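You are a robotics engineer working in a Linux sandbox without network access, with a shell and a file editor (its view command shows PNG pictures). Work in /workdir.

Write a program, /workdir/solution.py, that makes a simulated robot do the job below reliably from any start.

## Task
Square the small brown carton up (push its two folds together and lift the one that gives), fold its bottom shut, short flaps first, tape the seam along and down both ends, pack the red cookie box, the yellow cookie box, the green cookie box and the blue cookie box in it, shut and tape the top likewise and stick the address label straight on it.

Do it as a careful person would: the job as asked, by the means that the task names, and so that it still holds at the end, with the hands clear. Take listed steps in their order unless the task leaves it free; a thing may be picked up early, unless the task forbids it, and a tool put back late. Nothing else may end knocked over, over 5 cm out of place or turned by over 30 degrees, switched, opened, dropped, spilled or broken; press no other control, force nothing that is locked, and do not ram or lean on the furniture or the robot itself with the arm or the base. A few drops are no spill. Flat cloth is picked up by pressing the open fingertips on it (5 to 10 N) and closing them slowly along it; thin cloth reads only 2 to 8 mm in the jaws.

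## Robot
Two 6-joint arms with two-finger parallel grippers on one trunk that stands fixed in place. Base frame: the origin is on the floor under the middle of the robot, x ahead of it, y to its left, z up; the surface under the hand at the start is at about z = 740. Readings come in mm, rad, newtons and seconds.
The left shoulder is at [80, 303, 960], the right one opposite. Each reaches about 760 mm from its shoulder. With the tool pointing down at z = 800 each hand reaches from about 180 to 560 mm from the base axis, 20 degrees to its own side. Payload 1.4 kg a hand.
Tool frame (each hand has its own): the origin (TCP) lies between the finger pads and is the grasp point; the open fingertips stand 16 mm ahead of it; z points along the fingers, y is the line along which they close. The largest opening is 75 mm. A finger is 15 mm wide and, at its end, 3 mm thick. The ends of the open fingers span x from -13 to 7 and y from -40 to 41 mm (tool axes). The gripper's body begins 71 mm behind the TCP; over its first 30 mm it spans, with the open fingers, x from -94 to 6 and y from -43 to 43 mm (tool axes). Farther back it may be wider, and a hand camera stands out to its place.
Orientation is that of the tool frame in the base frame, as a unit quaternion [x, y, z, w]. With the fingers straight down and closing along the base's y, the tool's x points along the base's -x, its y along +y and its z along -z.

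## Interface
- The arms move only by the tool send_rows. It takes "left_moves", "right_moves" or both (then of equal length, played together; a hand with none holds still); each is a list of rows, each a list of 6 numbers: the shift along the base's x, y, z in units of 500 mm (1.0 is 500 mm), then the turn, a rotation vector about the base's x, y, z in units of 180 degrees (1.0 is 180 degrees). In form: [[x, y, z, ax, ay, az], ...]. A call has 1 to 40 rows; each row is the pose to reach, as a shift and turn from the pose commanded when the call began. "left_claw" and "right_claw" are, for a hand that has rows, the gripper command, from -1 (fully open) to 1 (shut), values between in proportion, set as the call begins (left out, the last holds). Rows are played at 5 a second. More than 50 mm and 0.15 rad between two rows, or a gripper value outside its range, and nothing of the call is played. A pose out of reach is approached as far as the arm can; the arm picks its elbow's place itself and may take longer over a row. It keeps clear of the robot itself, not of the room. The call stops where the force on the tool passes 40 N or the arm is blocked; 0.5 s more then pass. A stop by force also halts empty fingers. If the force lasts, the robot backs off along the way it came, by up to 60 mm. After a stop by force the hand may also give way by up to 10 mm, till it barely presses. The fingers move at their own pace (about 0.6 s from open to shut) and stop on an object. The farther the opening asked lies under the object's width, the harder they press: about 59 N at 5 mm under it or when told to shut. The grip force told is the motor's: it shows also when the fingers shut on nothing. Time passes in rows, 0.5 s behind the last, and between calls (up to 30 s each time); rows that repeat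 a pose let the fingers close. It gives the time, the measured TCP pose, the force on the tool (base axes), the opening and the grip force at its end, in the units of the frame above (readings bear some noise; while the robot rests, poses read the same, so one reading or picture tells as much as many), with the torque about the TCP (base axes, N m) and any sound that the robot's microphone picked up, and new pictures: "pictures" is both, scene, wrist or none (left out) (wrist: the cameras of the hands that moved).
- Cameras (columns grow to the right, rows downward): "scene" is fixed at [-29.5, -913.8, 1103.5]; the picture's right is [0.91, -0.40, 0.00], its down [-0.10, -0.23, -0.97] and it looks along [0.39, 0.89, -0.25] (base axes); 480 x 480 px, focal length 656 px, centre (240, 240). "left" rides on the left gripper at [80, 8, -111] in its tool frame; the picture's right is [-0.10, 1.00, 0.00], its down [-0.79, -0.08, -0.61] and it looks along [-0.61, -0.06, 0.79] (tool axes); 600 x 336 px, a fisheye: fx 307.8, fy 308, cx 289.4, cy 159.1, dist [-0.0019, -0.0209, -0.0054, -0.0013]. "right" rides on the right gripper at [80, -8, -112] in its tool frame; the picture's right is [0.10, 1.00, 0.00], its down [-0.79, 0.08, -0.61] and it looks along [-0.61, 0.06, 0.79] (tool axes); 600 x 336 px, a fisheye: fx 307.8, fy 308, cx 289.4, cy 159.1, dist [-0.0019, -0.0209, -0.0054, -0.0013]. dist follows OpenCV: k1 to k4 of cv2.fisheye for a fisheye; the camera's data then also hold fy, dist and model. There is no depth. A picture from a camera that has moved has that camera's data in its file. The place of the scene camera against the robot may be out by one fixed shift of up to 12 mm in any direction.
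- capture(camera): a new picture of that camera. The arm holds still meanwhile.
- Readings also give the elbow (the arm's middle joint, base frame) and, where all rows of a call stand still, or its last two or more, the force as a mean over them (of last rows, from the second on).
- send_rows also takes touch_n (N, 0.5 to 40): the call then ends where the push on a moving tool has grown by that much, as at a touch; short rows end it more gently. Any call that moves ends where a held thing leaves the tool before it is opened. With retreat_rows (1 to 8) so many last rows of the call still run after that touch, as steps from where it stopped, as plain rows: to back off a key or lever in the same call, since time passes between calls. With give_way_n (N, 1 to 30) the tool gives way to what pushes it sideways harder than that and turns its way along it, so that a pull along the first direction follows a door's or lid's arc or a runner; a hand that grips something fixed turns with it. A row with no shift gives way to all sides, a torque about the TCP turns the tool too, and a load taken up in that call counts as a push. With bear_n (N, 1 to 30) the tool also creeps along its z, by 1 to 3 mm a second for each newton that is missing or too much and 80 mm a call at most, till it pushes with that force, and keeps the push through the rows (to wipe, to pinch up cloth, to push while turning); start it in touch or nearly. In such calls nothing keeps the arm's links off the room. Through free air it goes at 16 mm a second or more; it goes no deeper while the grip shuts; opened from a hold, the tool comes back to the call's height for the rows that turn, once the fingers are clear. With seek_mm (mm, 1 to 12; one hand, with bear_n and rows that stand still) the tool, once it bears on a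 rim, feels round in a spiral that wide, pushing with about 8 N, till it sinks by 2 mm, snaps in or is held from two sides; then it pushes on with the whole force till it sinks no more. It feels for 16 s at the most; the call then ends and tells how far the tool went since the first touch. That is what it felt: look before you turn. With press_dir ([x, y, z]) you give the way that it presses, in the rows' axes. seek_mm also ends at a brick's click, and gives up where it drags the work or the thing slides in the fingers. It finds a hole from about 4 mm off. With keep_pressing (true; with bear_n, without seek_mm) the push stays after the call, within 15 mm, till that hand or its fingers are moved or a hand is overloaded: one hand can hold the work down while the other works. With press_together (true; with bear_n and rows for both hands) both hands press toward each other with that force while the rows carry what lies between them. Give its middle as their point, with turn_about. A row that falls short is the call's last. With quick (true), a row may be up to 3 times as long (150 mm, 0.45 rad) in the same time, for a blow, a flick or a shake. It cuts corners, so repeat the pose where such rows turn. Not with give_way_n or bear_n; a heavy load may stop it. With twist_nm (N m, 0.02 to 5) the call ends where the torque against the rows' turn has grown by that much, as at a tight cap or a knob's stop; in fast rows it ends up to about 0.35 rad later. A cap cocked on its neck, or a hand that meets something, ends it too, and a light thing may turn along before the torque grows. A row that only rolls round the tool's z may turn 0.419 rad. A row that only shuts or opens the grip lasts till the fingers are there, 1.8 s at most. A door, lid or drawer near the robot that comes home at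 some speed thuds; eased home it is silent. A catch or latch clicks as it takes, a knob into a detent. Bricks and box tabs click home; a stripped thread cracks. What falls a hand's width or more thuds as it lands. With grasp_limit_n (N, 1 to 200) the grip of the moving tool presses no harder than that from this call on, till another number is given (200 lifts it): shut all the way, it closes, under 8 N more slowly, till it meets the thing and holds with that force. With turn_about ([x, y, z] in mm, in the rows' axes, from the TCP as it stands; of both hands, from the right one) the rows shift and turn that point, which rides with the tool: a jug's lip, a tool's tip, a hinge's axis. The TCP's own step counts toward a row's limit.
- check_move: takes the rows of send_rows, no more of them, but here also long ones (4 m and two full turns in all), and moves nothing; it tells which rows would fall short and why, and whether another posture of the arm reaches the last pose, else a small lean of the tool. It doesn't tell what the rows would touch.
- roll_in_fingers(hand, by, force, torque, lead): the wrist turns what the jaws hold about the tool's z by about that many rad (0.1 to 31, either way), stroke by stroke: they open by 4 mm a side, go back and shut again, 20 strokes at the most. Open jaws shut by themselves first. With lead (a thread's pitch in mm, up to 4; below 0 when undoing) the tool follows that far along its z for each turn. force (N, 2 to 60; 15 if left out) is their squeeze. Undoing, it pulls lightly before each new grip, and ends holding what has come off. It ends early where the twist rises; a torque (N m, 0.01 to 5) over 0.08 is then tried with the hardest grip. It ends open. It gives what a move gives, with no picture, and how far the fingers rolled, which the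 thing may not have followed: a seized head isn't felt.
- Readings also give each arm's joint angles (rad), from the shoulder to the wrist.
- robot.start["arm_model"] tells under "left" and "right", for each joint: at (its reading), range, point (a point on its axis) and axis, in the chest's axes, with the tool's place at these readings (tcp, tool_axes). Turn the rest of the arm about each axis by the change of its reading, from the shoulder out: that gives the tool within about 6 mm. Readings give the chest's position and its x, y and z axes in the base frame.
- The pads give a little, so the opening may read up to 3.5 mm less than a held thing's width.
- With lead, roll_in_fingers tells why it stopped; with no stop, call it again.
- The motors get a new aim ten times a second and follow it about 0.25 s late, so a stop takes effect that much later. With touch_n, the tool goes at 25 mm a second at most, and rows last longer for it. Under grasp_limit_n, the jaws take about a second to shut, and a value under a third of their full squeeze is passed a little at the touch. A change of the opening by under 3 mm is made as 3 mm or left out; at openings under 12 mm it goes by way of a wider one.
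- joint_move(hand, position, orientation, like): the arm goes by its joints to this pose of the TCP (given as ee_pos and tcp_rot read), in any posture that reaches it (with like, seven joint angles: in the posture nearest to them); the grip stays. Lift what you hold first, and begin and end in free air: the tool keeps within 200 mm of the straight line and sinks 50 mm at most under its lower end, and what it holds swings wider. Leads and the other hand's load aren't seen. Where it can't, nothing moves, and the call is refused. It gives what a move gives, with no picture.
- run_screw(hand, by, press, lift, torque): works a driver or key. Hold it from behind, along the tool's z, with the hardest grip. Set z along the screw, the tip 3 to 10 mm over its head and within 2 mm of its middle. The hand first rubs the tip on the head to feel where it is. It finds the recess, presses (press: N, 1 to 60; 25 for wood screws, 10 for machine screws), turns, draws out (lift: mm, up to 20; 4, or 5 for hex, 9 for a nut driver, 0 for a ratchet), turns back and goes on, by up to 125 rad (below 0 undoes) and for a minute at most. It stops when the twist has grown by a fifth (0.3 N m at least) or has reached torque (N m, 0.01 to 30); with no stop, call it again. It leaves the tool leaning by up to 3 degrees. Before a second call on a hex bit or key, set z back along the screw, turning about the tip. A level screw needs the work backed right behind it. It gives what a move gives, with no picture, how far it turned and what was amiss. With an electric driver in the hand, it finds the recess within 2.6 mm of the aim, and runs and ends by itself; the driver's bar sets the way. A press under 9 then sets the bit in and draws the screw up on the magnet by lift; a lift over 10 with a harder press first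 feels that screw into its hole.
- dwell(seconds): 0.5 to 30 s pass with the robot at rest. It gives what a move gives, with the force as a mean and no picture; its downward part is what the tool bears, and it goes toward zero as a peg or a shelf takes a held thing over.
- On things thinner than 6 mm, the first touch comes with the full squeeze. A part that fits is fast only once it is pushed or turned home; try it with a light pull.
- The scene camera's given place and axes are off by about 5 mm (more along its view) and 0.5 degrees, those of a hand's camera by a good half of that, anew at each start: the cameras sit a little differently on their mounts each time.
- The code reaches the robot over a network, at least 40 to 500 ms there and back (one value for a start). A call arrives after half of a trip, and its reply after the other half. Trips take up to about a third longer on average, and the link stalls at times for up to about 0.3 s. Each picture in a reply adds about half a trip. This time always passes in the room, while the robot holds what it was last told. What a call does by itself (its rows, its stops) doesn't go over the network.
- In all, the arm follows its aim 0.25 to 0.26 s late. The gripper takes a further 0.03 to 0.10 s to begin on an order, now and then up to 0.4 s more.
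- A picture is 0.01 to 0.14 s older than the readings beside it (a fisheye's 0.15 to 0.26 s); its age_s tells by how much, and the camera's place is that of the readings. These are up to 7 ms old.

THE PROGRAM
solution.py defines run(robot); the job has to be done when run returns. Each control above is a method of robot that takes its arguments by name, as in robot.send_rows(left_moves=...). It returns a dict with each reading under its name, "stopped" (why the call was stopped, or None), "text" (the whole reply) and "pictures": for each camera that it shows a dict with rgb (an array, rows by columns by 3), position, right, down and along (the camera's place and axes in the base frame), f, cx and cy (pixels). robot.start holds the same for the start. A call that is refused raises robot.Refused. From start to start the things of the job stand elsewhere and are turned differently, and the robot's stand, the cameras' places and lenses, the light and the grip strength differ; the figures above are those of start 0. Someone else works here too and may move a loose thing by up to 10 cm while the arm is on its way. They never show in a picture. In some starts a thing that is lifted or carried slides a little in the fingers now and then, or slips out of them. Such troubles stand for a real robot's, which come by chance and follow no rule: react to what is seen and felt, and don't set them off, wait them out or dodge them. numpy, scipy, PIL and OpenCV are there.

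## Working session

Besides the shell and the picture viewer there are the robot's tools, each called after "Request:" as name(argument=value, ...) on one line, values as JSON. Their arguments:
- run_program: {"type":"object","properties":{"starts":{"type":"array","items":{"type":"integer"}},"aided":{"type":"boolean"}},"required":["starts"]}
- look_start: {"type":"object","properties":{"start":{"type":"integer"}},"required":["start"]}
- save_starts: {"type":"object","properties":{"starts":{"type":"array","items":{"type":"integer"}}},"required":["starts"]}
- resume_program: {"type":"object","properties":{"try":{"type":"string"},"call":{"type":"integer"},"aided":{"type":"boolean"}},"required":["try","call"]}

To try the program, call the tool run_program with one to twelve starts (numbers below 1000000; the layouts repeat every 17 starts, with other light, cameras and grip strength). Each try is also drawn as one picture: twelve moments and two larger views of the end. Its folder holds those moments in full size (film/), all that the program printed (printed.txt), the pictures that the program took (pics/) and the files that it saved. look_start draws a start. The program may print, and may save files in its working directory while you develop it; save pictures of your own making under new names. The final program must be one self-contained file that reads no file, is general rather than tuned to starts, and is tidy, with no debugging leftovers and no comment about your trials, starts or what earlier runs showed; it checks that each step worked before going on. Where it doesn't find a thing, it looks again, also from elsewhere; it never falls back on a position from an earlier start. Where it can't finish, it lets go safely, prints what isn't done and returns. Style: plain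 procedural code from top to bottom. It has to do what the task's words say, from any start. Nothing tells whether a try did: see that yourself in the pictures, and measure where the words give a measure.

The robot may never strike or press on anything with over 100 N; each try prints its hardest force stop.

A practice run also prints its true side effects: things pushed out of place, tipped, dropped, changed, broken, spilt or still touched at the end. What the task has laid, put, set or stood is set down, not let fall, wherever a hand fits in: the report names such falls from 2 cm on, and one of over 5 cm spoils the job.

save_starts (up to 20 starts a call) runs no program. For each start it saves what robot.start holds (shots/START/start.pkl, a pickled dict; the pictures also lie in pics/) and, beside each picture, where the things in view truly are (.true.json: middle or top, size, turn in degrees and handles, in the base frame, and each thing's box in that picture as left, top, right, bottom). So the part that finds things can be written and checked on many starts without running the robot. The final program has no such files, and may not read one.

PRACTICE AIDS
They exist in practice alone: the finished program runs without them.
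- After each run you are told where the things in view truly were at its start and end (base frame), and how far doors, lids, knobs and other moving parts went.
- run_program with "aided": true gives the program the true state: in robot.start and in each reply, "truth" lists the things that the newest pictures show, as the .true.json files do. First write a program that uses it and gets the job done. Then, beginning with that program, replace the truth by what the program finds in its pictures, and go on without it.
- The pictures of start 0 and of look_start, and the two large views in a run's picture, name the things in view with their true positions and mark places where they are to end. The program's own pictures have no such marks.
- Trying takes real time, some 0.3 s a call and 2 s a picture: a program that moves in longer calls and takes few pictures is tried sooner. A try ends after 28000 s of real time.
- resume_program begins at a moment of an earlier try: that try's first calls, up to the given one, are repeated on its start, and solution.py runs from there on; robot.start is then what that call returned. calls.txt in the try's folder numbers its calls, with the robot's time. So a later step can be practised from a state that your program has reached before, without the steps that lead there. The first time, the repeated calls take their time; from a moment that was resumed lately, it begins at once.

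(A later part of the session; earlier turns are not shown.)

```bash
cd /workdir && cat m/a_geo.py m/b_arm.py
```

```text
"""Erects, tapes, fills, shuts and labels a small carton with two arms.

Lengths are in mm, forces in N, joint angles in rad and all other angles in degrees.
A pose is (position, axes), a place is (x, y, yaw) and a box is (centre, axes, half size).
"""
import re
from contextlib import suppress

import cv2
import numpy as np
from scipy.ndimage import map_coordinates
from scipy.optimize import least_squares
from scipy.spatial.transform import Rotation

HANDS = ('left', 'right')
OTHER = {'left': 'right', 'right': 'left'}
SIDE = {'left': 1, 'right': -1}
TABLE = 740.
X, Y, Z = np.eye(3)
DOWN = np.diag([-1., 1, -1])


# ---------------------------------------------------------------- geometry

def vec(*values):
    return np.array(values, float)


def length(v):
    return np.linalg.norm(v, axis=-1)


def unit(v):
    return v / length(v)[..., None]


def wrap(angle, period=360):
    return (angle + period / 2) % period - period / 2


def spin(axis, radians):
    """Rotation matrices about one coordinate axis."""
    i, j = (axis + 1) % 3, (axis + 2) % 3
    R = np.zeros(np.shape(radians) + (3, 3))
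    R[..., axis, axis] = 1
    R[..., i, i] = R[..., j, j] = np.cos(radians)
    R[..., j, i] = np.sin(radians)
    R[..., i, j] = -R[..., j, i]
    return R


def rx(angle):
    return spin(0, np.radians(angle))


def ry(angle):
    return spin(1, np.radians(angle))


def rz(angle):
    return spin(2, np.radians(angle))


def heading(yaw):
    return rz(yaw)[..., 0]


def yaw_of(v):
    return np.degrees(np.arctan2(v[1], v[0]))


def rotvec(R):
    return Rotation.from_matrix(R).as_rotvec()


def rotation(v):
    return Rotation.from_rotvec(v).as_matrix()


def ori(yaw=0, pitch=0, roll=0):
    """Tool axes: fingers down, then tipped to the left by roll, ahead by pitch and turned by yaw."""
    return rz(yaw) @ ry(-pitch) @ rx(roll) @ DOWN


def axes(z, x):
    z = unit(z)
    x = unit(x - z * (x @ z))
    return np.c_[x, np.cross(z, x), z]


def tip(point, R):
    """The pose that has the fingertips at this point."""
    return point - 16 * R[:, 2], R


def above(pose, height):
    return pose[0] + Z * height, pose[1]


def behind(pose, distance):
    return pose[0] - pose[1][:, 2] * distance, pose[1]


def spot(place, along=0, across=0, up=0):
    """A point given in the axes of a place on the table."""
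    return vec(place[0], place[1], TABLE) + rz(place[2]) @ vec(along, across, up)


def block(place, centre, size):
    return spot(place, *centre), rz(place[2]), vec(*size) / 2


def box_distance(points, box):
    d = np.abs((points - box[0]) @ box[1]) - box[2]
    return length(np.maximum(d, 0)) + np.minimum(d.max(-1), 0)


def between(a, b, s):
    """The pose, with its joint preload, at the fraction s of the way from a to b."""
    return a[0] + (b[0] - a[0]) * s, rotation(rotvec(b[1] @ a[1].T) * s) @ a[1], a[2] + (b[2] - a[2]) * s


# ---------------------------------------------------------------- arm model

LOW = np.radians([-148, -42, 28, -88, 2, -118])
HIGH = np.radians([173, 118, 175, 88, 178, 118])
JOINT_AXES = (2, 1, 1, 1, 2, 0)
JOINT_ZERO = np.radians([0, 0, 90, 0, 90, 0])
LINKS = np.array([(20, 0, 0), (0, 0, 264), (245, 0, 60), (74, 0, 0), (35.3, 0, 0), (131, 0, -44)])
STIFFNESS = vec(80, 80, 80, 10, 10, 10) * 1000
FRICTION = np.radians([.25, .6, .55, .4, .45, .35])
FINGER = np.array([(16, 2.5, -7), (4, 3.5, -15), (-8, 5, -25), (-18, 9, -35), (-36, 17, -55), (-52, 25, -97),
                   (-65, 25, -97)])


def shoulder(hand):
    return vec(60, 300 * SIDE[hand], 960)


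def senses(hand):
    return vec(-SIDE[hand], 1, 1, 1, SIDE[hand], -SIDE[hand])


def frames(hand, q):
    """Poses of the six links and, last, of the tool; q may hold many sets of joint angles."""
    angles = (q - JOINT_ZERO) * senses(hand)
    p, R, out = shoulder(hand), np.eye(3), []
    for k in range(6):
        R = R @ spin(JOINT_AXES[k], angles[..., k])
        out.append((p, R))
        p = p + R @ LINKS[k]
    return out + [(p, R @ ry(90))]


def solve(hand, p, R):
    """Joint angles for a tool pose; beyond its reach the arm comes out stretched, outside its limits."""
    w = p - 166.3 * R[:, 2] - 44 * R[:, 0] - shoulder(hand)
    swing = np.arctan2(w[1], w[0])
    R = spin(2, -swing) @ R
    yaw, pitch = np.arcsin(np.clip(R[1, 2], -1, 1)), np.arctan2(-R[2, 2], R[0, 2])
    r, z = np.hypot(w[0], w[1]) - 20 - 74 * np.cos(pitch), w[2] + 74 * np.sin(pitch)
    upper, fore = length(LINKS[1:3])
    elbow = np.arccos(np.clip((r * r + z * z - upper ** 2 - fore ** 2) / (2 * upper * fore), -1, 1))
    q2 = np.arctan2(r, z) - np.arctan2(fore * np.sin(elbow), upper + fore * np.cos(elbow))
    q3 = elbow + np.arctan2(60, 245) - np.pi / 2
    rest = (spin(1, pitch) @ spin(2, yaw)).T @ R
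    angles = vec(swing, q2, q3, wrap(pitch - q2 - q3, 2 * np.pi), yaw, np.arctan2(rest[2, 1], rest[1, 1]))
    return angles * senses(hand) + JOINT_ZERO


def finger_points(opening, side):
    return np.array([(x, side * (opening / 2 + y), z) for z, thick, back in FINGER for x in (back, 7) for y in (0, thick)])


def hand_balls(opening):
    """Balls (x, y, z, radius) that fill the gripper and its camera, in the tool's axes."""
    balls = [(x, side * (opening + thick) / 2, z, thick / 2) for z, thick, back in FINGER[:-1] for side in (1, -1)
             for x in np.linspace(back + thick / 2, 7 - thick / 2, 2 + int(-back / 40))]
    balls += [(x, y, -77, 13) for x in (-85, -58, -32, -5) for y in (-31, 0, 31)]
    balls += [(-44, 0, z, 31) for z in (-110, -135, -160, -185)]
    return np.array(balls + [(-84, 0, -105, 14), (15, 0, -125, 8), (50, 0, -125, 8), (90, 0, -124, 23)])


def carried(pose, balls):
    """Balls given in a pose's axes, in the base frame."""
    centres = pose[0][..., None, :] + balls[:, :3] @ np.swapaxes(pose[1], -1, -2)
    return np.concatenate([centres, np.broadcast_to(balls[:, 3:], centres.shape[:-1] + (1,))], -1)


def arm_balls(links):
    """Balls that fill the upper arm, and those that fill the forearm and wrist."""
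    upper = carried(links[1], np.array([(0, 0, z, 45) for z in (0, 55, 110, 165, 215, 264)]))
    fore = carried(links[2], np.array([(x, 0, 60, 40) for x in (50, 100, 150, 200, 245)]))
    wrist = carried(links[3], np.array([(40, 0, 40, 36), (74, 0, 60, 38)]))
    return upper, np.concatenate([fore, wrist], -2)


def ball_gap(a, b):
    gaps = length(a[..., :, None, :3] - b[..., None, :, :3]) - a[..., :, None, 3] - b[..., None, :, 3]
    return gaps.min((-1, -2))


# ---------------------------------------------------------------- moving
# All poses are true ones: the joint offsets that the cameras find are taken out on the way to the robot.

ROBOT = {}
NOW = {}
ARM = {}
PLACE = {}
SOLID = {}
CARTON = {}
GUN = {}
ROOM = {}


class Slipped(RuntimeError):
    """A held thing has left the fingers."""


def ask(control, **arguments):
    reply = getattr(ROBOT['link'], control)(**arguments)
    NOW.update(reply, heard=reply.get('heard') or '')
    return reply


def begin(robot):
    ROBOT['link'] = robot
    for store in (NOW, ARM, PLACE, SOLID, CARTON, GUN, ROOM):
        store.clear()
    NOW.update(robot.start)
    for hand in HANDS:
        ARM[hand] = dict(offset=np.zeros(6), base=np.zeros(3), mount=np.zeros(6), load=np.zeros((0, 4)), holds=False)
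        rest(hand)
    SOLID['table'] = [block((0, 0, 0), (0, 0, -200), (4000, 4000, 400))]
    SOLID['trunk'] = [block((0, 0, 0), (0, 0, 100), (350, 1000, 80)), block((0, 0, 0), (10, 0, 600), (100, 90, 1000))]


def read_joints(hand):
    return np.delete(NOW[hand + '_joint angles'], 2)


def pose_at(hand, q):
    p, R = frames(hand, q + ARM[hand]['offset'])[-1]
    return p + ARM[hand]['base'], R


def where(hand):
    return pose_at(hand, read_joints(hand))


def aim(hand):
    return ARM[hand]['aim'][:2]


def opening(hand):
    return NOW[hand + '_opening']


def joints(hand, pose):
    return solve(hand, pose[0] - ARM[hand]['base'], pose[1]) - ARM[hand]['offset']


def slack(hand, pose):
    """Degrees that the tightest joint has left at this pose."""
    q = joints(hand, pose)
    return np.degrees(np.minimum(q - LOW, HIGH - q).min())


def rest(hand):
    """Take the measured pose as the commanded one, as the robot does after a stop."""
    sent = vec(*NOW[hand + '_ee_pos']), Rotation.from_quat(NOW[hand + '_tcp_rot']).as_matrix(), 0
    ARM[hand].update(sent=sent, aim=where(hand) + (0,), drift=np.zeros(6))


def pushing(hand, pose, *loads):
    """The pose with the preload at which the soft joints exert these (point, force) loads."""
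    links = frames(hand, joints(hand, pose) + ARM[hand]['offset'])
    torque = [sum(np.cross(at - ARM[hand]['base'] - p, force) for at, force in loads) @ R[:, k]
              for (p, R), k in zip(links, JOINT_AXES)]
    return pose[0], pose[1], torque * senses(hand) / STIFFNESS


def pieces(starts, ends, step, turn):
    """Cut the moves of the hands into equally many pieces of at most step mm and turn degrees."""
    count = max(max(length(ends[h][0] - starts[h][0]) / step,
                    np.degrees(length(rotvec(ends[h][1] @ starts[h][1].T))) / turn) for h in ends)
    return [{h: between(starts[h], ends[h], s) for h in ends} for s in np.linspace(0, 1, int(count) + 2)[1:]]


def make_rows(goals, step, turn):
    """Rows that go straight through the goals, each a {hand: pose}, and lead the joints by their friction.

    Each row gives, for each hand, the pose to send, the pose aimed at, the way the joints drift and the goal's number.
    """
    rows = [{h: ARM[h] for h in goals[0]}]
    before = {h: joints(h, aim(h)) + ARM[h]['aim'][2] for h in goals[0]}
    for number, goal in enumerate(goals):
        goal = {h: (tuple(pose) + (0,))[:3] for h, pose in goal.items()}
        for piece in pieces({h: rows[-1][h]['aim'] for h in goal}, goal, step, turn):
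            raw, drift = {}, {}
            for h, pose in piece.items():
                if slack(h, pose) < -6:
                    log('REACH', h, pose[0], np.degrees(joints(h, pose)))  #D
                    raise RuntimeError(f'a pose lies out of the {h} arm\'s reach')
                watch(h, pose)  #D
                q = joints(h, pose) + pose[2]
                drift[h] = np.clip(rows[-1][h]['drift'] + (q - before[h]) / np.radians(.2), -1, 1)
                before[h] = q
                raw[h] = frames(h, np.clip(q + FRICTION * drift[h], LOW + .01, HIGH - .01))[-1] + (0,)
            rows += [{h: dict(sent=sent[h], aim=piece[h], drift=drift[h], goal=number) for h in goal}
                     for sent in pieces({h: rows[-1][h]['sent'] for h in goal}, raw, 48, 8.3)]
    return rows[1:]


def as_moves(rows):
    return {h + '_moves': [np.r_[(row[h]['sent'][0] - p) / 500, rotvec(row[h]['sent'][1] @ R.T) / np.pi].tolist() for row in rows]
            for h in rows[0] for p, R, _ in [ARM[h]['sent']]}


def allowed(*goals):
    """Whether the robot itself would go through these goals."""
    return 'fall short' not in ask('check_move', **as_moves(make_rows(goals, 44, 8)[:40]))['text']


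def move(*goals, step=35, turn=7, hold=0, jaws=None, **options):
    """Go straight through the goals, each a {hand: pose}.

    Raises RuntimeError if the robot stops on the way, except where open fingers merely part from a thing.
    """
    for h in jaws or {}:
        ARM[h]['holds'] = False
    rows = make_rows(goals, step, turn)
    rows += rows[-1:] * hold
    claws = {h + '_claw': float(1 - width / 37.5) for h, width in (jaws or {}).items()}
    for first in range(0, len(rows), 40):
        part = rows[first:first + 40]
        reply = ask('send_rows', **as_moves(part), **claws, **options)
        if reply['stopped'] or 'out of reach' in reply['text']:
            aims = {h: ARM[h]['aim'] for h in HANDS}
            for h in HANDS if reply['stopped'] else goals[0]:
                rest(h)
            parted = re.search(r'row (\d+) \((\w+) hand\): the held thing left', reply['stopped'] or '')
            if parted and not ARM[parted[2]]['holds']:
                left_over = goals[part[:int(parted[1])][-1][next(iter(goals[0]))]['goal']:]
                return move(*[{**aims, **goal} for goal in left_over], step=step, turn=turn, hold=hold, **options)
            if parted:
                raise Slipped(f'a thing slipped from the {parted[2]} hand')
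            raise RuntimeError(f'a move was stopped ({reply["stopped"] or "out of reach"})')
        for h, row in part[-1].items():
            ARM[h].update(row)


def go(hand, *poses, jaw=None, **options):
    move(*[{hand: pose} for pose in poses], jaws=None if jaw is None else {hand: jaw}, **options)


def shift(hand, by, **options):
    go(hand, (aim(hand)[0] + by, aim(hand)[1]), **options)


def grip(hand, width, force=200):
    """Set the jaws where the hand stands; gives the opening that they come to."""
    ask('send_rows', **{hand + '_moves': [[0.] * 6] * 4, hand + '_claw': float(1 - width / 37.5)}, grasp_limit_n=force)
    ARM[hand]['holds'] = width == 0
    return opening(hand)


def body(hand, q, width=None):
    """Balls of the upper arm, of the forearm, and of the hand with what it holds."""
    links = [(p + ARM[hand]['base'], R) for p, R in frames(hand, q + ARM[hand]['offset'])]
    tool = np.r_[hand_balls(opening(hand) if width is None else width), ARM[hand]['load']]
    return arm_balls(links) + (carried(links[-1], tool),)


def gaps(hand, q, width=None, ignore=()):
    """Distances of the arm from itself and from each thing that is known, for one set of joint angles or many."""
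    upper, fore, tool = body(hand, q, width)
    balls = np.concatenate([fore, tool], -2)
    found = [ball_gap(tool, upper)]
    if 'arm' not in ignore:
        other = np.concatenate(body(OTHER[hand], joints(OTHER[hand], aim(OTHER[hand]))))
        found.append(ball_gap(np.concatenate([upper, balls], -2), other) - 25)
    for name in sorted(set(SOLID) - set(ignore)):
        found.append(np.min([box_distance(balls[..., :3], box) - balls[..., 3] for box in SOLID[name]], (0, -1)))
    return np.stack(found, -1)


def clearance(hand, q, width=None, ignore=()):
    return gaps(hand, q, width, ignore).min(-1)


def fits(hand, poses, width, ignore=(), room=5, spare=4):
    """Whether the arm reaches all these poses and is clear there."""
    return (all(slack(hand, pose) > spare for pose in poses)
            and clearance(hand, np.array([joints(hand, pose) for pose in poses]), width, ignore).min() > room)


def route(hand, start, goal, width, room):
    """Joint-space corners of a way that keeps room mm clear, or less near its ends; None if there is none."""
    ends = [(pose_at(hand, q)[0], q, gaps(hand, q, width)) for q in (start, goal)]

    def free(a, b):
        way = np.linspace(a, b, 3 + int(np.abs((b - a) * (2, 2, 2, 1, 1, .6)).max() / .06))
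        p = pose_at(hand, way)[0]
        need = np.min([gap - 1.5 + room / 240 * (length(p - at) + 40 * length(way - q))[:, None] for at, q, gap in ends], 0)
        return all((gaps(hand, way[k::4], width) > np.minimum(need[k::4], room)).all() for k in range(min(4, len(way))))

    if free(start, goal):
        return [goal]
    dice = np.random.default_rng(0)
    vias = [joints(hand, (p + Z * up - R[:, 2] * back, R)) for p, R in (pose_at(hand, start), pose_at(hand, goal))
            for up in (0, 40, 90, 150) for back in (0, 40, 90) if up or back]
    corners = np.array([start, goal, joints(hand, home(hand))])
    vias = np.r_[vias, dice.dirichlet((1, 1, .6), 300) @ corners + dice.normal(0, 1, (300, 6)) * dice.uniform(.1, .6, (300, 1))]
    vias = np.clip(vias, LOW + .06, HIGH - .06)
    links = frames(hand, vias)
    wrist_ahead = ((links[4][0] - links[0][0]) * links[0][1][..., 0]).sum(1) > 90
    vias = vias[wrist_ahead & (clearance(hand, vias, width) > room)]
    near_start, near_goal = [], []
    for via in vias[np.argsort(length(vias - start) + length(vias - goal))][:90]:
        a, b = free(start, via), free(via, goal)
        if a and b:
            return [via, goal]
        for first, second in [(via, v) for v in near_goal[-4:] if a] + [(v, via) for v in near_start[-4:] if b]:
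            if free(first, second):
                return [first, second, goal]
        near_start += [via] * a
        near_goal += [via] * b
    return None


def travel(hand, pose, jaw=None, **options):
    """Go to a pose by the joints, round all that is in the way."""
    start, goal = joints(hand, aim(hand)), joints(hand, pose)
    width = max(opening(hand), jaw or 0)
    corners = route(hand, start, goal, width, 28) or route(hand, start, goal, width, 12)
    if corners is None:
        log('NO WAY', hand, pose[0], why(hand, start, width), why(hand, goal, width))  #D
        raise RuntimeError(f'the {hand} arm finds no free way')
    poses = []
    for a, b in zip([start] + corners, corners):
        p = pose_at(hand, np.linspace(a, b, 9))[0]
        count = int(max(8 * length(np.diff(p, axis=0)).max() / 40, length(b - a) / .2)) + 2
        poses += [pose_at(hand, q) for q in np.linspace(a, b, count)[1:]]
    go(hand, *[p + tuple(pose[2:]) for p in poses], jaw=jaw, **{'step': 44, 'turn': 8, **options})
    if options.get('hold') and length(where(hand)[0] - aim(hand)[0]) > 8: log('lag', hand, where(hand)[0] - aim(hand)[0])  #D


def home(hand):
    return vec(300, 300 * SIDE[hand], 1010), ori(0, 15)


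def make_way(hand):
    if not ARM[hand]['holds']:
        travel(hand, home(hand))
```

```bash
cd /workdir && cat m/g_open.py
```

```text
# ---------------------------------------------------------------- squaring the carton up

def work_x():
    """How far ahead the carton is worked on: as far as the leaflet leaves room."""
    edge = np.array([vec(125, y, TABLE) for y in range(-180, 260, 40)])
    return max([x for x in range(380, 421, 5) if box_distance(edge + X * x, SOLID['leaflet'][0]).min() > 22] + [375])


def anchor_pose(place, push=0, back=0, slant=35, height=1):
    """The left fingers on or just over the table, against the fold that stays down."""
    point = spot(place, -179 - back, 0, height)
    force = push * (heading(place[2]) - .2 * Z * (height < 2))
    return pushing('left', tip(point, ori(place[2] + 90, 8, -slant)), (point, force))


def lifter_pose(place, angle, push=0, press=0, back=0):
    """The right fingers round the fold that gives, with the short wall raised by this angle."""
    sin, cos = np.sin(np.radians(angle)), np.cos(np.radians(angle))
    point = spot(place, 25 + 150 * cos + max(-2, (3 - 11 * cos) / max(sin, .3)) + back, 0, max(150 * sin - 5, 1))
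    R = ori(place[2] + 90, np.interp(angle, (10, 50), (8, 12)), 30)
    return pushing('right', tip(point + 14 * R[:, 1], R), (point, -heading(place[2]) * push - Z * press))


def slide_flat(goal):
    """One stroke toward the goal, with the fingertips of both hands pressed on the flat carton."""
    start = PLACE['flat']
    turn = np.clip(wrap(goal[2] - start[2]), -50, 50)

    def point(hand, s, height):
        return spot((*(start + (goal - start) * s)[:2], turn * (s - .5)), np.interp(start[0], (260, 400), (55, -15)),
                    95 * SIDE[hand], height)

    def poses(s, height, press=0, pull=0):
        both = {}
        for hand in HANDS:
            at = point(hand, s, height)
            R = ori(turn * (s - .5), np.interp(at[0], (300, 500), (-5, 35)), -10 * SIDE[hand])
            both[hand] = pushing(hand, tip(at, R), (at, pull * unit(point(hand, s + .01, height) - at) - press * Z))
        return both

    for hand in HANDS:
        travel(hand, poses(0, 45)[hand], jaw=0)
    move(poses(0, 12, 6), step=12, hold=1)
    move(*[poses(s, 12, 6, 3) for s in np.linspace(0, 1, 6)], step=12, turn=4, hold=2)
    state('slid')  #D
    move(poses(1, 12, 4), poses(1, 70))
    put('flat', (*goal[:2], start[2] + turn))


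def opening_place():
    """A place for the flat carton at which the right hand is clear of the tape gun."""
    places = [vec(work_x(), y, -90) for y in range(0, 121, 10)]
    ignore = COOKIES + ('flat', 'table', 'arm')
    return next((place for place in places if fits('right', [lifter_pose(place, 0, back=25)], 28, ignore, 6)), places[-1])


def lay_flat_straight():
    """Clear the cookie boxes away and slide the flat carton to where both hands get at its folds."""
    goal = opening_place()
    make_room([block((410, 0, 0), (0, 0, 0), (280, 520, 100)), block(goal, (0, 0, 0), (360, 260, 100)),
               block(goal, (-220, 15, 0), (100, 130, 100))])
    for _ in range(8):
        place = sight('flat', PLACE['flat'][2] + np.arange(-60, 61, 4))
        if length((place - goal)[:2] * (1.5, 1)) < 18 and abs(wrap(place[2] - goal[2])) < 6:
            return
        slide_flat(goal)
    raise RuntimeError('the flat carton could not be laid straight')


def lying_carton(x):
    """Boxes of the open tube; x is the place of the flat carton and the angle of its short walls."""
    lean = heading(x[2]) * np.cos(np.radians(x[3])) + Z * np.sin(np.radians(x[3]))
    ends = [(spot(x, u, 0, 3) + 75 * lean, rz(x[2]) @ ry(-x[3]), vec(75, 122, 1.5)) for u in (-176.5, 26.5)]
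    return ends + [(spot(x, -75, 0, z) + up * lean, rz(x[2]), vec(100, 125, 1.5)) for z, up in ((1.5, 0), (4.5, 150))]


def crack_open(slant, most):
    """Push the folds together and lift the one that gives; where the carton stays shut, lay it down again."""
    place = PLACE['flat']

    def poses(angle, push=0, press=0, back=0):
        return {'left': anchor_pose(place, push, back, slant), 'right': lifter_pose(place, angle, push, press, back)}

    for hand, width in zip(HANDS, (0, 28)):
        travel(hand, above(poses(0, back=15)[hand], 35), jaw=width)
    move(poses(0, back=15), poses(0, 3, 1), poses(0, 9, 2), step=6, hold=1)
    for angle, push, press in ((7, 9, 0), (7, 15, 0), (7, most, 0), (14, 15, 1), (22, 9, 1.5), (35, 7, 2), (48, 5, 2.5)):
        move(poses(angle, push, press), step=6, hold=1)
        state((angle, push))  #D
    lag = [where(hand)[0] - aim(hand)[0] for hand in HANDS]
    if (lag[1] - lag[0]) @ heading(place[2]) < 15:
        return True
    move(poses(25, 5), poses(0, 2), poses(0, back=15), step=10)
    move({hand: above(aim(hand), 60) for hand in HANDS})
    return False


def square_up():
    """Open the flat carton and bend it past square, so that it stays a tube."""
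    for slant, most in ((35, 19), (42, 22), (35, 24), (48, 24), (38, 26)):
        lay_flat_straight()
        if crack_open(slant, most):
            break
    else:
        raise RuntimeError('the flat carton did not give')
    start, end = PLACE['flat'], vec(work_x(), -20, -90)
    for share, height, angle, push, press in ((0, 3, 65, 4, 3), (.1, 6, 80, 3, 3), (1, 7, 85, 2.5, 3), (1, 7, 96, 2.5, 8)):
        place = start + (end - start) * share
        move({'left': anchor_pose(place, push + share, height=height), 'right': lifter_pose(place, angle, push, press)}, step=10, hold=1)
        state(angle)  #D
    go('left', above(anchor_pose(place, back=50), 70), above(anchor_pose(place, back=90), 170))
    go('right', *[lifter_pose(place, angle, 1, press) for angle, press in ((108, 7), (120, 6), (130, 6), (139, 6))], step=10, hold=14)
    state(139)  #D
    go('right', *[lifter_pose(place, angle) for angle in (135, 120, 105, 92)], above(lifter_pose(place, 88, back=40), 30), step=10)
    state('off')  #D
    SOLID['flat'] = lying_carton((*place, 85))
    views = look_from('right', spot(place, -60, -60, 80), vec(-190, -150, 230))
    x, share = max((fit(views, 'brown', lying_carton, (*spot(place, -slid)[:2], place[2], angle), vec(10, 10, 5, 10), lambda x: around('flat'))
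                    for slid in (0, 20, 40) for angle in (84, 72)), key=lambda found: found[1])
    log('tube', x, share, miss('flat', x))  #D
    PLACE['flat'], SOLID['flat'] = x[:3], lying_carton(x)
    CARTON['angle'] = x[3]
    if share < SURE or x[3] < 65:
        raise RuntimeError('the carton did not stay open')


def stand_on_its_top():
    """Take the tube by its upper bottom flap, swing it upright in the air and set it down bottom up."""
    place, angle = PLACE['flat'], np.radians(CARTON['angle'])
    start = spot(place, 150 * np.cos(angle) - 45, -98, 5 + 150 * np.sin(angle))
    tipped = start + heading(place[2] + 90) * 70 + Z * 85
    CARTON.update(rim=175, folds=[0, 0, 0, 0])
    goal = vec(388, -15, -90)
    end = hinge_of(goal, FAR, -30)

    def pose(point, lean=57, share=0):
        return pinch('right', point + (end - tipped) * (share, share, 0), (place[2] + 90) * (1 - share), lean, 38, 0)

    travel('right', behind(pose(start + 4 * Z), 58), jaw=70)
    go('right', pose(start + 4 * Z), step=15, hold=1)
    go('right', pose(start + 20 * Z + 8 * X), pose(tipped), jaw=13, step=15)
    if not .4 < grip('right', 0) < 10:
        raise RuntimeError('the fingers missed the flap')
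    state('pinched')  #D
    del SOLID['flat']
    go('right', *[pose(tipped + Z * up, lean, share) for up, lean, share in ((30, 57, 0), (55, 38, .3), (50, 20, .7), (18, 4, 1))],
       step=20, turn=5, hold=1)
    state('turned')  #D
    go('right', pinch('right', end, 0, 0, 38, 44), step=8, hold=1)
    state('down')  #D
    shift('right', Z * (where('right')[0] - aim('right')[0] - 6))
    set_carton(goal)
```

```bash
cd /workdir && cat m/c_eye.py m/d_find.py
```

```text
# ---------------------------------------------------------------- seeing

# Hue, half its range and least saturation, in the plane of log(red / green) and log(green / blue).
TINTS = {'brown': (62, 35, .2), 'red': (0, 32, .33), 'yellow': (85, 16, .48), 'green': (135, 37, .24),
         'blue': (225, 40, .22)}


def ramp(x):
    return np.clip(.5 + x, 0, 1).astype(np.float32)


def project(view, points):
    """Pixels of points given in the camera's axes; far outside the picture for those it cannot see."""
    r = np.hypot(points[..., 0], points[..., 1]) + 1e-9
    angle = np.arctan2(r, points[..., 2])
    bent = np.where(angle < 1.3, angle * np.polyval(np.r_[view['dist'][::-1], 1], angle ** 2), 9) / r
    return points[..., :2] * bent[..., None] * (view['f'], view['fy']) + (view['cx'] - .5, view['cy'] - .5)


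def eye(view):
    """True pose of the camera that took a view."""
    p, R = pose_at(view['hand'], view['q'])
    mount = ARM[view['hand']]['mount']
    return p + R @ (view['seat'][0] + mount[:3]), R @ rotation(mount[3:]) @ view['seat'][1]


def pixels(view, points):
    p, R = eye(view)
    return project(view, (points - p) @ R)


def sample(plane, at):
    return map_coordinates(plane, [at[..., 1], at[..., 0]], order=1)


def develop(hand, picture):
    """A view: the picture split into colour shares, with a mask of where the robot does not hide the scene."""
    q = read_joints(hand)
    p, R = frames(hand, q)[-1]
    seat = (picture['position'] - p) @ R, R.T @ axes(vec(*picture['along']), vec(*picture['right']))
    view = dict(picture, hand=hand, q=q, seat=seat)
    rgb = cv2.GaussianBlur(picture['rgb'].astype(np.float32), (0, 0), .7)
    hidden = (cv2.blur(rgb.max(2), (5, 5)) < 14).astype(np.uint8)
    plate = np.array([(x, y, z) for x in (-75, 7) for y in (-43, 43) for z in (-70, -88)])
    for corners in (finger_points(opening(hand), 1), finger_points(opening(hand), -1), plate):
        lines = np.linspace(corners[:, None], corners[None], 5).reshape(-1, 3)
        at = project(view, (lines - seat[0]) @ seat[1])
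        cv2.fillConvexPoly(hidden, cv2.convexHull(at.astype(np.int32)), 1)
    p, R = eye(view)
    for ball in np.concatenate(body(OTHER[hand], read_joints(OTHER[hand])) + (carried(where(hand), ARM[hand]['load']),)):
        centre = (ball[:3] - p) @ R
        cv2.circle(hidden, project(view, centre).astype(int).tolist(), int(view['f'] * (ball[3] + 6) / length(centre)), 1, -1)
    view['open'] = 1 - cv2.dilate(hidden, np.ones((15, 15), np.uint8)).astype(np.float32)
    tint = -np.diff(np.log(rgb + 4), axis=2)
    dull = (length(tint) < .35) & (view['open'] > 0)
    light = np.log(rgb.mean(2) + 4)
    cast, level = (.7 * np.median(tint[dull], 0), np.percentile(light[dull], 60)) if dull.sum() > 3000 else (0, 4.8)
    hue, saturation = yaw_of((tint - cast).T).T, length(tint - cast)
    for name, (middle, width, least) in TINTS.items():
        view[name] = ramp((width - np.abs(wrap(hue - middle))) / 6) * ramp((saturation - least) / .2)
    view.update(grey=ramp((.22 - saturation) / .2), pale=ramp((light - level + .2) / .5), light=light, saturation=saturation)
    return view


def look(hand):
    NOW['view'] = develop(hand, ask('capture', camera=hand)['pictures'][hand])
    return NOW['view']


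def viewpoints(hand, target, wish, spread, room=30):
    """Joint angles, well clear of everything, that put the camera near the point wish with the target in sight."""
    dice = np.random.default_rng(0)
    found = []
    for at in wish + dice.normal(0, spread, (500, 3)) * dice.uniform(.2, 1, (500, 1)):
        ray = ry(-dice.uniform(18, 27)) @ rx(dice.uniform(-18, 18))
        R = axes(target - at, dice.normal(size=3)) @ ray.T
        q = joints(hand, (at - R @ vec(80, 0, -112), R))
        if np.minimum(q - LOW, HIGH - q).min() > .1:
            found.append(np.r_[q, length(at - wish)])
    found = np.array(found).reshape(-1, 7)
    found = found[clearance(hand, found[:, :6], 75) > room]
    return found[:, :6], found[:, 6]


def look_from(hand, target, offset, spread=60):
    """Views of the target from about this offset: one, or none if the arm cannot get there."""
    qs, miss = viewpoints(hand, target, target + offset, spread)
    cost = miss + 25 * length(qs - read_joints(hand))
    for q in qs[np.argsort(cost)[:3]]:
        if route(hand, joints(hand, aim(hand)), q, 75, 12):
            travel(hand, pose_at(hand, q), jaw=None if ARM[hand]['holds'] else 75, hold=1)
            return [look(hand)]
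    return []


def first_hit(origin, points, boxes):
    """For the rays from origin through the points: the first box met (-1 for none), and how far along (1 = the point)."""
    reach = np.full((len(boxes) + 1, len(points)), 1e9)
    for k, (centre, R, half) in enumerate(boxes):
        start, step = (origin - centre) @ R, (points - origin) @ R + 1e-9
        a, b = (-half - start) / step, (half - start) / step
        near, far = np.minimum(a, b).max(1), np.maximum(a, b).min(1)
        reach[k + 1] = np.where((near < far) & (near > 0), near, np.inf)
    return reach.argmin(0) - 1, reach.min(0)


def edge_marks(boxes):
    """Points every 7 mm along the edges of boxes: box number, place in the box and the edge's axis."""
    marks = []
    for k, (_, _, half) in enumerate(boxes):
        for axis in np.flatnonzero(half > 8):
            for s in np.linspace(-1, 1, int(half[axis] / 3.5) + 2)[1:-1]:
                marks += [(k, *np.roll((s, a, b), axis), axis) for a in (-1, 1) for b in (-1, 1)]
    return np.array(marks)


def mark_points(boxes, marks):
    centre, R, half = (np.array(part)[marks[:, 0].astype(int)] for part in zip(*boxes))
    along = R[np.arange(len(R)), :, marks[:, 4].astype(int)]
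    return centre + np.einsum('nij,nj->ni', R, marks[:, 1:4] * half), along


def find_outline(view, colour, boxes, others, marks, search):
    """Pair the marks on the boxes' outline with the nearby edge of that colour in the view.

    Gives the marks that found an edge, its pixels, its normals, and how many marks were in sight.
    """
    p, _ = eye(view)
    points, along = mark_points(boxes, marks)
    aside = unit(np.cross(along, points - p)) * .4
    hits = [first_hit(p, points + s * aside, boxes + others)[0] for s in (1, -1)]
    plus, minus = [(hit >= 0) & (hit < len(boxes)) for hit in hits]
    at = pixels(view, points)
    keep = (plus != minus) & (sample(view['open'], at) > .99)
    marks, points, along, aside, at = (v[keep] for v in (marks, points, along, aside * np.where(plus, -1, 1)[:, None], at))
    normal = unit(pixels(view, points + along) - at) @ [[0, 1], [-1, 0]]
    normal *= np.sign(((pixels(view, points + aside) - at) * normal).sum(1))[:, None]
    steps = np.arange(-search - 3, search + 3.1, .5)
    line = at[:, None] + normal[:, None] * steps[:, None]
    share, seen = sample(view[colour], line), sample(view['open'], line) > .99
    drop = (share[:, :-12] + share[:, 3:-9] - share[:, 9:-3] - share[:, 12:]) / 2 * seen[:, :-12] * seen[:, 12:]
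    steps = steps[6:-6]
    best = (drop * (1 - .3 * np.abs(steps) / search)).argmax(1)
    peak = drop[np.arange(len(drop)), best]
    weight = np.maximum(drop - .6 * peak[:, None], 0) * (np.abs(steps - steps[best, None]) < 3) + 1e-9
    edge = at + normal * (weight @ steps / weight.sum(1))[:, None]
    good = peak > .5
    return marks[good], edge[good], normal[good], len(good)


def fit(views, colour, shape, start, spread, cover, searches=(22, 12, 6, 4)):
    """Fit the numbers x of shape(x), a list of boxes, to the outline of a colour in the views.

    cover(x) lists the boxes that may hide them. Gives x and the share of the outline in sight
    that was found where it should be.
    """
    x = start = vec(*start)
    marks = edge_marks(shape(x))
    for search in searches:
        boxes = shape(x)
        found = [find_outline(view, colour, boxes, cover(x), marks, search) for view in views]

        def misses(x):
            boxes = shape(x)
            return np.concatenate([((pixels(view, mark_points(boxes, m)[0]) - edge) * normal).sum(1)
                                   for view, (m, edge, normal, _) in zip(views, found)])

        def cost(x):
            miss = misses(x)
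            return np.r_[miss / (1 + (6 * miss / search) ** 2) ** .35, 4 * (x - start) / spread]

        x = least_squares(cost, x, x_scale=spread, max_nfev=6).x
    show_fit(views, shape(x), found)  #D
    return x, (np.abs(misses(x)) < search / 2).sum() / max(sum(f[3] for f in found), 20)


def locate(views, pattern, centre, radius, yaws):
    """Best place for a pattern, and its score from -1 to 1.

    Each part of the pattern is (colour, height, weight, along, across, length, width): a patch that has
    the colour or, with a negative weight, lacks it.
    """
    cell = 4
    half = int(max(np.hypot(abs(u) + a / 2, abs(n) + b / 2) for *_, u, n, a, b in pattern) / cell) + 2
    steps = np.arange(-radius // cell - half, radius // cell + half + 1) * cell
    grid = np.stack(np.meshgrid(centre[0] + steps, centre[1] + steps, [TABLE], indexing='ij'), -1)[:, :, 0]
    rays = [eye(view)[0] - grid for view in views]
    weights = [(300 ** 2 * ray[..., 2] / length(ray) ** 3).astype(np.float32) ** 2 for ray in rays]
    votes = {}
    for height in {part[1] for part in pattern}:
        at = [pixels(view, grid + Z * height).astype(np.float32) for view in views]
        seen = [cv2.remap(view['open'], a, None, cv2.INTER_LINEAR) * w for view, a, w in zip(views, at, weights)]
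        for colour in {part[0] for part in pattern if part[1] == height}:
            shares = [cv2.remap(view[colour], a, None, cv2.INTER_LINEAR) for view, a in zip(views, at)]
            votes[colour, height] = sum((2 * share - 1) * s for share, s in zip(shares, seen)) / (sum(seen) + .003)
    best = (None, -2)
    for yaw in yaws:
        kernels = {key: np.zeros((2 * half + 1,) * 2, np.float32) for key in votes}
        for colour, height, weight, u, n, a, b in pattern:
            patch = np.stack(np.mgrid[u - a / 2 + 1:u + a / 2:2, n - b / 2 + 1:n + b / 2:2], -1).reshape(-1, 2)
            index = np.round(patch @ rz(yaw)[:2, :2].T / cell).astype(int) + half
            np.add.at(kernels[colour, height], tuple(index.T), weight / len(patch))
        score = sum(cv2.matchTemplate(votes[key], kernels[key], cv2.TM_CCORR) for key in votes)
        i, j = np.unravel_index(score.argmax(), score.shape)
        if score[i, j] > best[1]:
            best = vec(*grid[i + half, j + half, :2], yaw), score[i, j]
    return best[0], best[1] / sum(abs(part[2]) for part in pattern)


# ---------------------------------------------------------------- finding the things

COOKIES = ('red', 'yellow', 'green', 'blue')
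SURE = .42


def flat_carton(place):
    """Boxes of the flat carton; the place is its middle, and its yaw points to the fold that gives."""
    boxes = [block(place, (u, 0, z), size) for u, z, size in (
        (-75, 1.5, (194, 250, 3)), (75, 9.7, (194, 250, 3)), (-75, 3, (200, 100, 6)), (75, 8.2, (200, 100, 6)))]
    return boxes + [(spot(place, u, 0, z), rz(place[2]) @ ry(-2), vec(72, 122, 1.5)) for u, z in ((-100, 7.1), (100, 4.1))]


def leaflet(place):
    """The leaning leaflet with its prop; the place is its middle, and its yaw points to its back."""
    return [(spot(place, 0, 0, 133), rz(place[2]) @ ry(36), vec(6, 215, 168)), block(place, (50, 0, 65), (100, 430, 130))]


def blocks(*parts):
    return lambda place: [block(place, centre, size) for centre, size in parts]


def red_of_gun(place):
    hub = [(spot(place, 35, 8, 55), rz(place[2] + yaw), vec(36.5, 15.1, 1)) for yaw in range(0, 180, 45)]
    return hub + [block(place, (-91, -18, 29), (124, 22, 26))]


# How each thing looks: a pattern of patches to locate it, the colour and shape to fit, its other parts, its bulk.
KINDS = {
    'flat': dict(pattern=[('brown', 8, 2, 0, 0, 350, 250)] + [('brown', 8, -.2, 195 * s, 0, 30, 250) for s in (1, -1)]
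                 + [('brown', 8, -.2, 0, 145 * s, 350, 30) for s in (1, -1)],
                 colour='brown', shape=flat_carton, rest=blocks(), bulk=blocks(((0, 0, 6), (350, 250, 12)))),
    'gun': dict(pattern=[('red', 35, 2, -91, -18, 120, 20), ('red', 56, 2, 35, 8, 52, 52), ('red', 35, -.3, -175, -18, 20, 20)]
                + [('brown', 56, .3, 35 + u, 8 + n, 14, 14) for u, n in ((46, 0), (-46, 0), (0, 46), (0, -46))],
                colour='red', shape=red_of_gun, rest=blocks(((28, 8, 27), (124, 90, 53))),
                bulk=blocks(((-88, -18, 22), (132, 26, 44)), ((30, 8, 29), (122, 112, 58)), ((118, -35, 29), (72, 60, 58)))),
    'label': dict(pattern=[('pale', 75, 3, 0, 0, 112, 74), ('pale', 75, -1, 71, 0, 22, 110)]
                  + [('pale', 75, -1, 14, 49 * s, 88, 16) for s in (1, -1)] + [('grey', 75, 1, 26, 0, 116, 116)],
                  colour='pale', shape=blocks(((0, 0, 75), (114, 76, .2))), rest=blocks(),
                  bulk=blocks(((26, 0, 37), (118, 120, 75)), ((0, 0, 75), (114, 76, 2)))),
    'leaflet': dict(pattern=[('brown', z, w, u, n, 30, b) for z, u, row in ((190, 41, (155, 50, -55, -160)), (115, -13, (155, 50, -55)),
                                                                          (40, -68, (102, -104)))
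                             for middle in row for w, n, b in ((1, middle, 50), (-.4, middle - 55, 16), (-.4, middle + 55, 16))],
                    bulk=leaflet),
    **{name: dict(pattern=[('grey', 38, 1.5, 0, 0, 44, 26)] + [(name, 38, 1, u, n, 10, 14) for u in (-28, 28) for n in (-18, 18)]
                  + [('brown', 38, .4, 39 * s, 0, 4, 48) for s in (1, -1)]
                  + [(name, 38, -.4, 0, 34 * s, 60, 8) for s in (1, -1)],
                  colour=name, shape=blocks(((0, 0, 19), (70, 54, 38))),
                  rest=blocks(((38.6, 0, 19), (7, 54, 38)), ((-38.6, 0, 19), (7, 54, 38))),
                  bulk=blocks(((0, 0, 19), (84, 54, 38)))) for name in COOKIES},
}


def put(name, place):
    PLACE[name] = vec(place[0], place[1], wrap(place[2]))
    SOLID[name] = KINDS[name]['bulk'](place)


def around(name):
    """Boxes of all other things."""
    return [box for other in set(SOLID) - {name, 'table', 'unknown', 'wall'} for box in SOLID[other]]


def confirm(name, views, place):
    """Fit a thing to the views from about this place and note where it is; False if it does not show."""
    kind = {'spread': (10, 10, 10), 'searches': (22, 12, 6, 4), **KINDS[name]}
    share = 1
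    if 'shape' in kind:
        place, share = fit(views, kind['colour'], kind['shape'], np.r_[place, 0][:len(kind['spread'])], vec(*kind['spread']),
                           lambda x: kind['rest'](x) + around(name), kind['searches'])
    log(name, place, share, miss(name, place))  #D
    if share > SURE:
        put(name, place)
    return share > SURE


def find(name, views, centre, radius, yaws=range(0, 360, 5)):
    place, score = locate(views, KINDS[name]['pattern'], centre, radius, yaws)
    if score < .45 - .25 * (name == 'carton'): log('weak', name, place, score)  #D
    return score > KINDS[name].get('least', .2) and confirm(name, views, place)


def calibrate(views, place):
    """Find the joint offsets and camera mounts with which all views agree on the flat carton."""
    def shape(x):
        for hand, part in zip(HANDS, x[3:].reshape(2, -1)):
            q = solve(hand, vec(350, 300 * SIDE[hand], 850), DOWN)
            base = frames(hand, q)[-1][0] - frames(hand, q + part[:6])[-1][0] + part[12:]
            ARM[hand].update(offset=part[:6].copy(), mount=part[6:12].copy(), base=base)
        return flat_carton(x)

    per_arm = np.r_[np.radians([.7, .7, .7, 2.5, 2.5, 2.5]), 2, 2, 2, np.radians([.3, .3, .3]), 2.5, 2.5, 2.5]
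    x, share = fit(views, 'brown', shape, np.r_[place, np.zeros(30)], np.r_[30, 30, 8, per_arm, per_arm],
                   lambda x: SOLID['trunk'], (45, 25, 12, 6, 4))
    shape(x)
    for hand in HANDS:
        ARM[hand]['aim'] = where(hand) + (0,)
    return x[:3], share


def right_way_round(views, place):
    """The flat carton's place or its half turn, whichever has the dark slots between the upper flaps."""
    def slot_light(place):
        points = np.array([[spot(place, u, s * n, 10) for u in range(-33, -16, 2)] for s in (1, -1) for n in range(58, 118, 6)])
        lines = np.concatenate([sample(view['light'], at)[sample(view['open'], at).min(1) > .99]
                                for view in views for at in [pixels(view, points)]])
        return (lines.min(1) - lines.max(1)).sum() / (len(lines) + 1)

    return min((place, place + (0, 0, 180)), key=slot_light)


def sweep(hand):
    """Views of this hand's side of the table from high up."""
    views = []
    for swing, reach, yaw in ((25, 270, 95), (25, 270, 25), (-5, 260, -5), (-5, 400, -5), (-35, 400, -35), (-45, 280, -45)):
        travel(hand, (shoulder(hand) + heading(SIDE[hand] * swing) * reach + Z * 5, ori(SIDE[hand] * yaw)), jaw=75, hold=1)
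        views.append(look(hand))
    return views


def sight(name, yaws=range(0, 360, 5), hands=HANDS):
    """Look at a thing again with a free hand: from near by, from elsewhere and at last all over the table."""
    hands = [hand for hand in hands if not ARM[hand]['holds']]
    target = spot(PLACE[name], up=KINDS[name].get('top', 0) * .6)
    hand = min(hands, key=lambda h: length(target - shoulder(h)))
    views = []
    for turn in (0, 60, -60):
        views += look_from(hand, target, heading(yaw_of(shoulder(hand) - target) + turn) * 130 + Z * 300)
        if views and find(name, views, target, 150, yaws):
            return PLACE[name]
    for hand in hands:
        if OTHER[hand] in hands:
            travel(OTHER[hand], home(OTHER[hand]))
        for x, y in ((300, 430), (520, 350), (520, 80), (330, 120)):
            views += look_from(hand, vec(x, y * SIDE[hand], TABLE), vec(-100, 0, 330))
    if find(name, views, (400, 50), 640, yaws):
        return PLACE[name]
    raise RuntimeError(f'the {name} was not found')


def survey():
    """Look the table over, calibrate both arms on the flat carton and note where everything lies."""
    SOLID['unknown'] = [block((0, 0, 0), (0, 0, 45), (3000, 3000, 90))]
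    SOLID['unknown'] += [leaflet((*heading(yaw)[:2] * 620, yaw))[0] for yaw in (-20, 15, 50)]
    SOLID['wall'] = [block((0, 0, 0), (0, 800 * s, 500), (3000, 400, 1000)) for s in (1, -1)]
    views = []
    for hand in reversed(HANDS):
        travel(OTHER[hand], home(OTHER[hand]))
        views += sweep(hand)
    place, score = locate(views, KINDS['flat']['pattern'], (400, 100), 320, range(0, 180, 4))
    if score < .3:
        raise RuntimeError('the flat carton was not found')
    middle = spot(place)
    for hand in HANDS:
        qs = np.concatenate([viewpoints(hand, middle, middle + heading(yaw) * 150 + Z * 290, 70)[0] for yaw in range(0, 360, 72)])
        chosen = [read_joints(hand)]
        for _ in range(9):
            chosen.append(qs[length((qs[:, None] - chosen) * (1, 1, 1, 1, 1, .5)).min(1).argmax()])
        for q in sorted(chosen[1:], key=lambda q: q[5]):
            if route(hand, joints(hand, aim(hand)), q, 75, 20):
                travel(hand, pose_at(hand, q), hold=1)
                views.append(look(hand))
        travel(hand, home(hand))
    place, share = calibrate(views, right_way_round(views, calibrate(views, place)[0]))
    log('cal', place, share, miss('flat', place))  #D
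    for h in HANDS: log(h, np.degrees(ARM[h]['offset']), ARM[h]['base'], ARM[h]['mount'][:3], np.degrees(ARM[h]['mount'][3:]))  #D
    put('flat', place)
    for name in ('leaflet', 'gun', 'label') + COOKIES:
        PLACE[name] = place
        yaws = PLACE['leaflet'][2] + np.arange(-85, 86, 5) if name == 'label' else range(0, 360, 5)
        if not find(name, views, (400, 50), 640, yaws):
            sight(name, yaws)
    del SOLID['unknown']
    mark_table()


def mark_table():
    """Note the part of the table that may be used: it runs along the leaflet and reaches as far as the things lie."""
    boxes = [box for name in PLACE for box in SOLID[name]]
    near, right, _ = ((mark_points(boxes, edge_marks(boxes))[0] - spot(PLACE['leaflet'])) @ rz(PLACE['leaflet'][2])).min(0)
    ROOM['top'] = block(PLACE['leaflet'], (near / 2, right + 520, 0), (-near, 1040, 2000))
    GUN['home'] = PLACE['gun']


def on_table(place):
    return -box_distance(spot(place), ROOM['top'])
```

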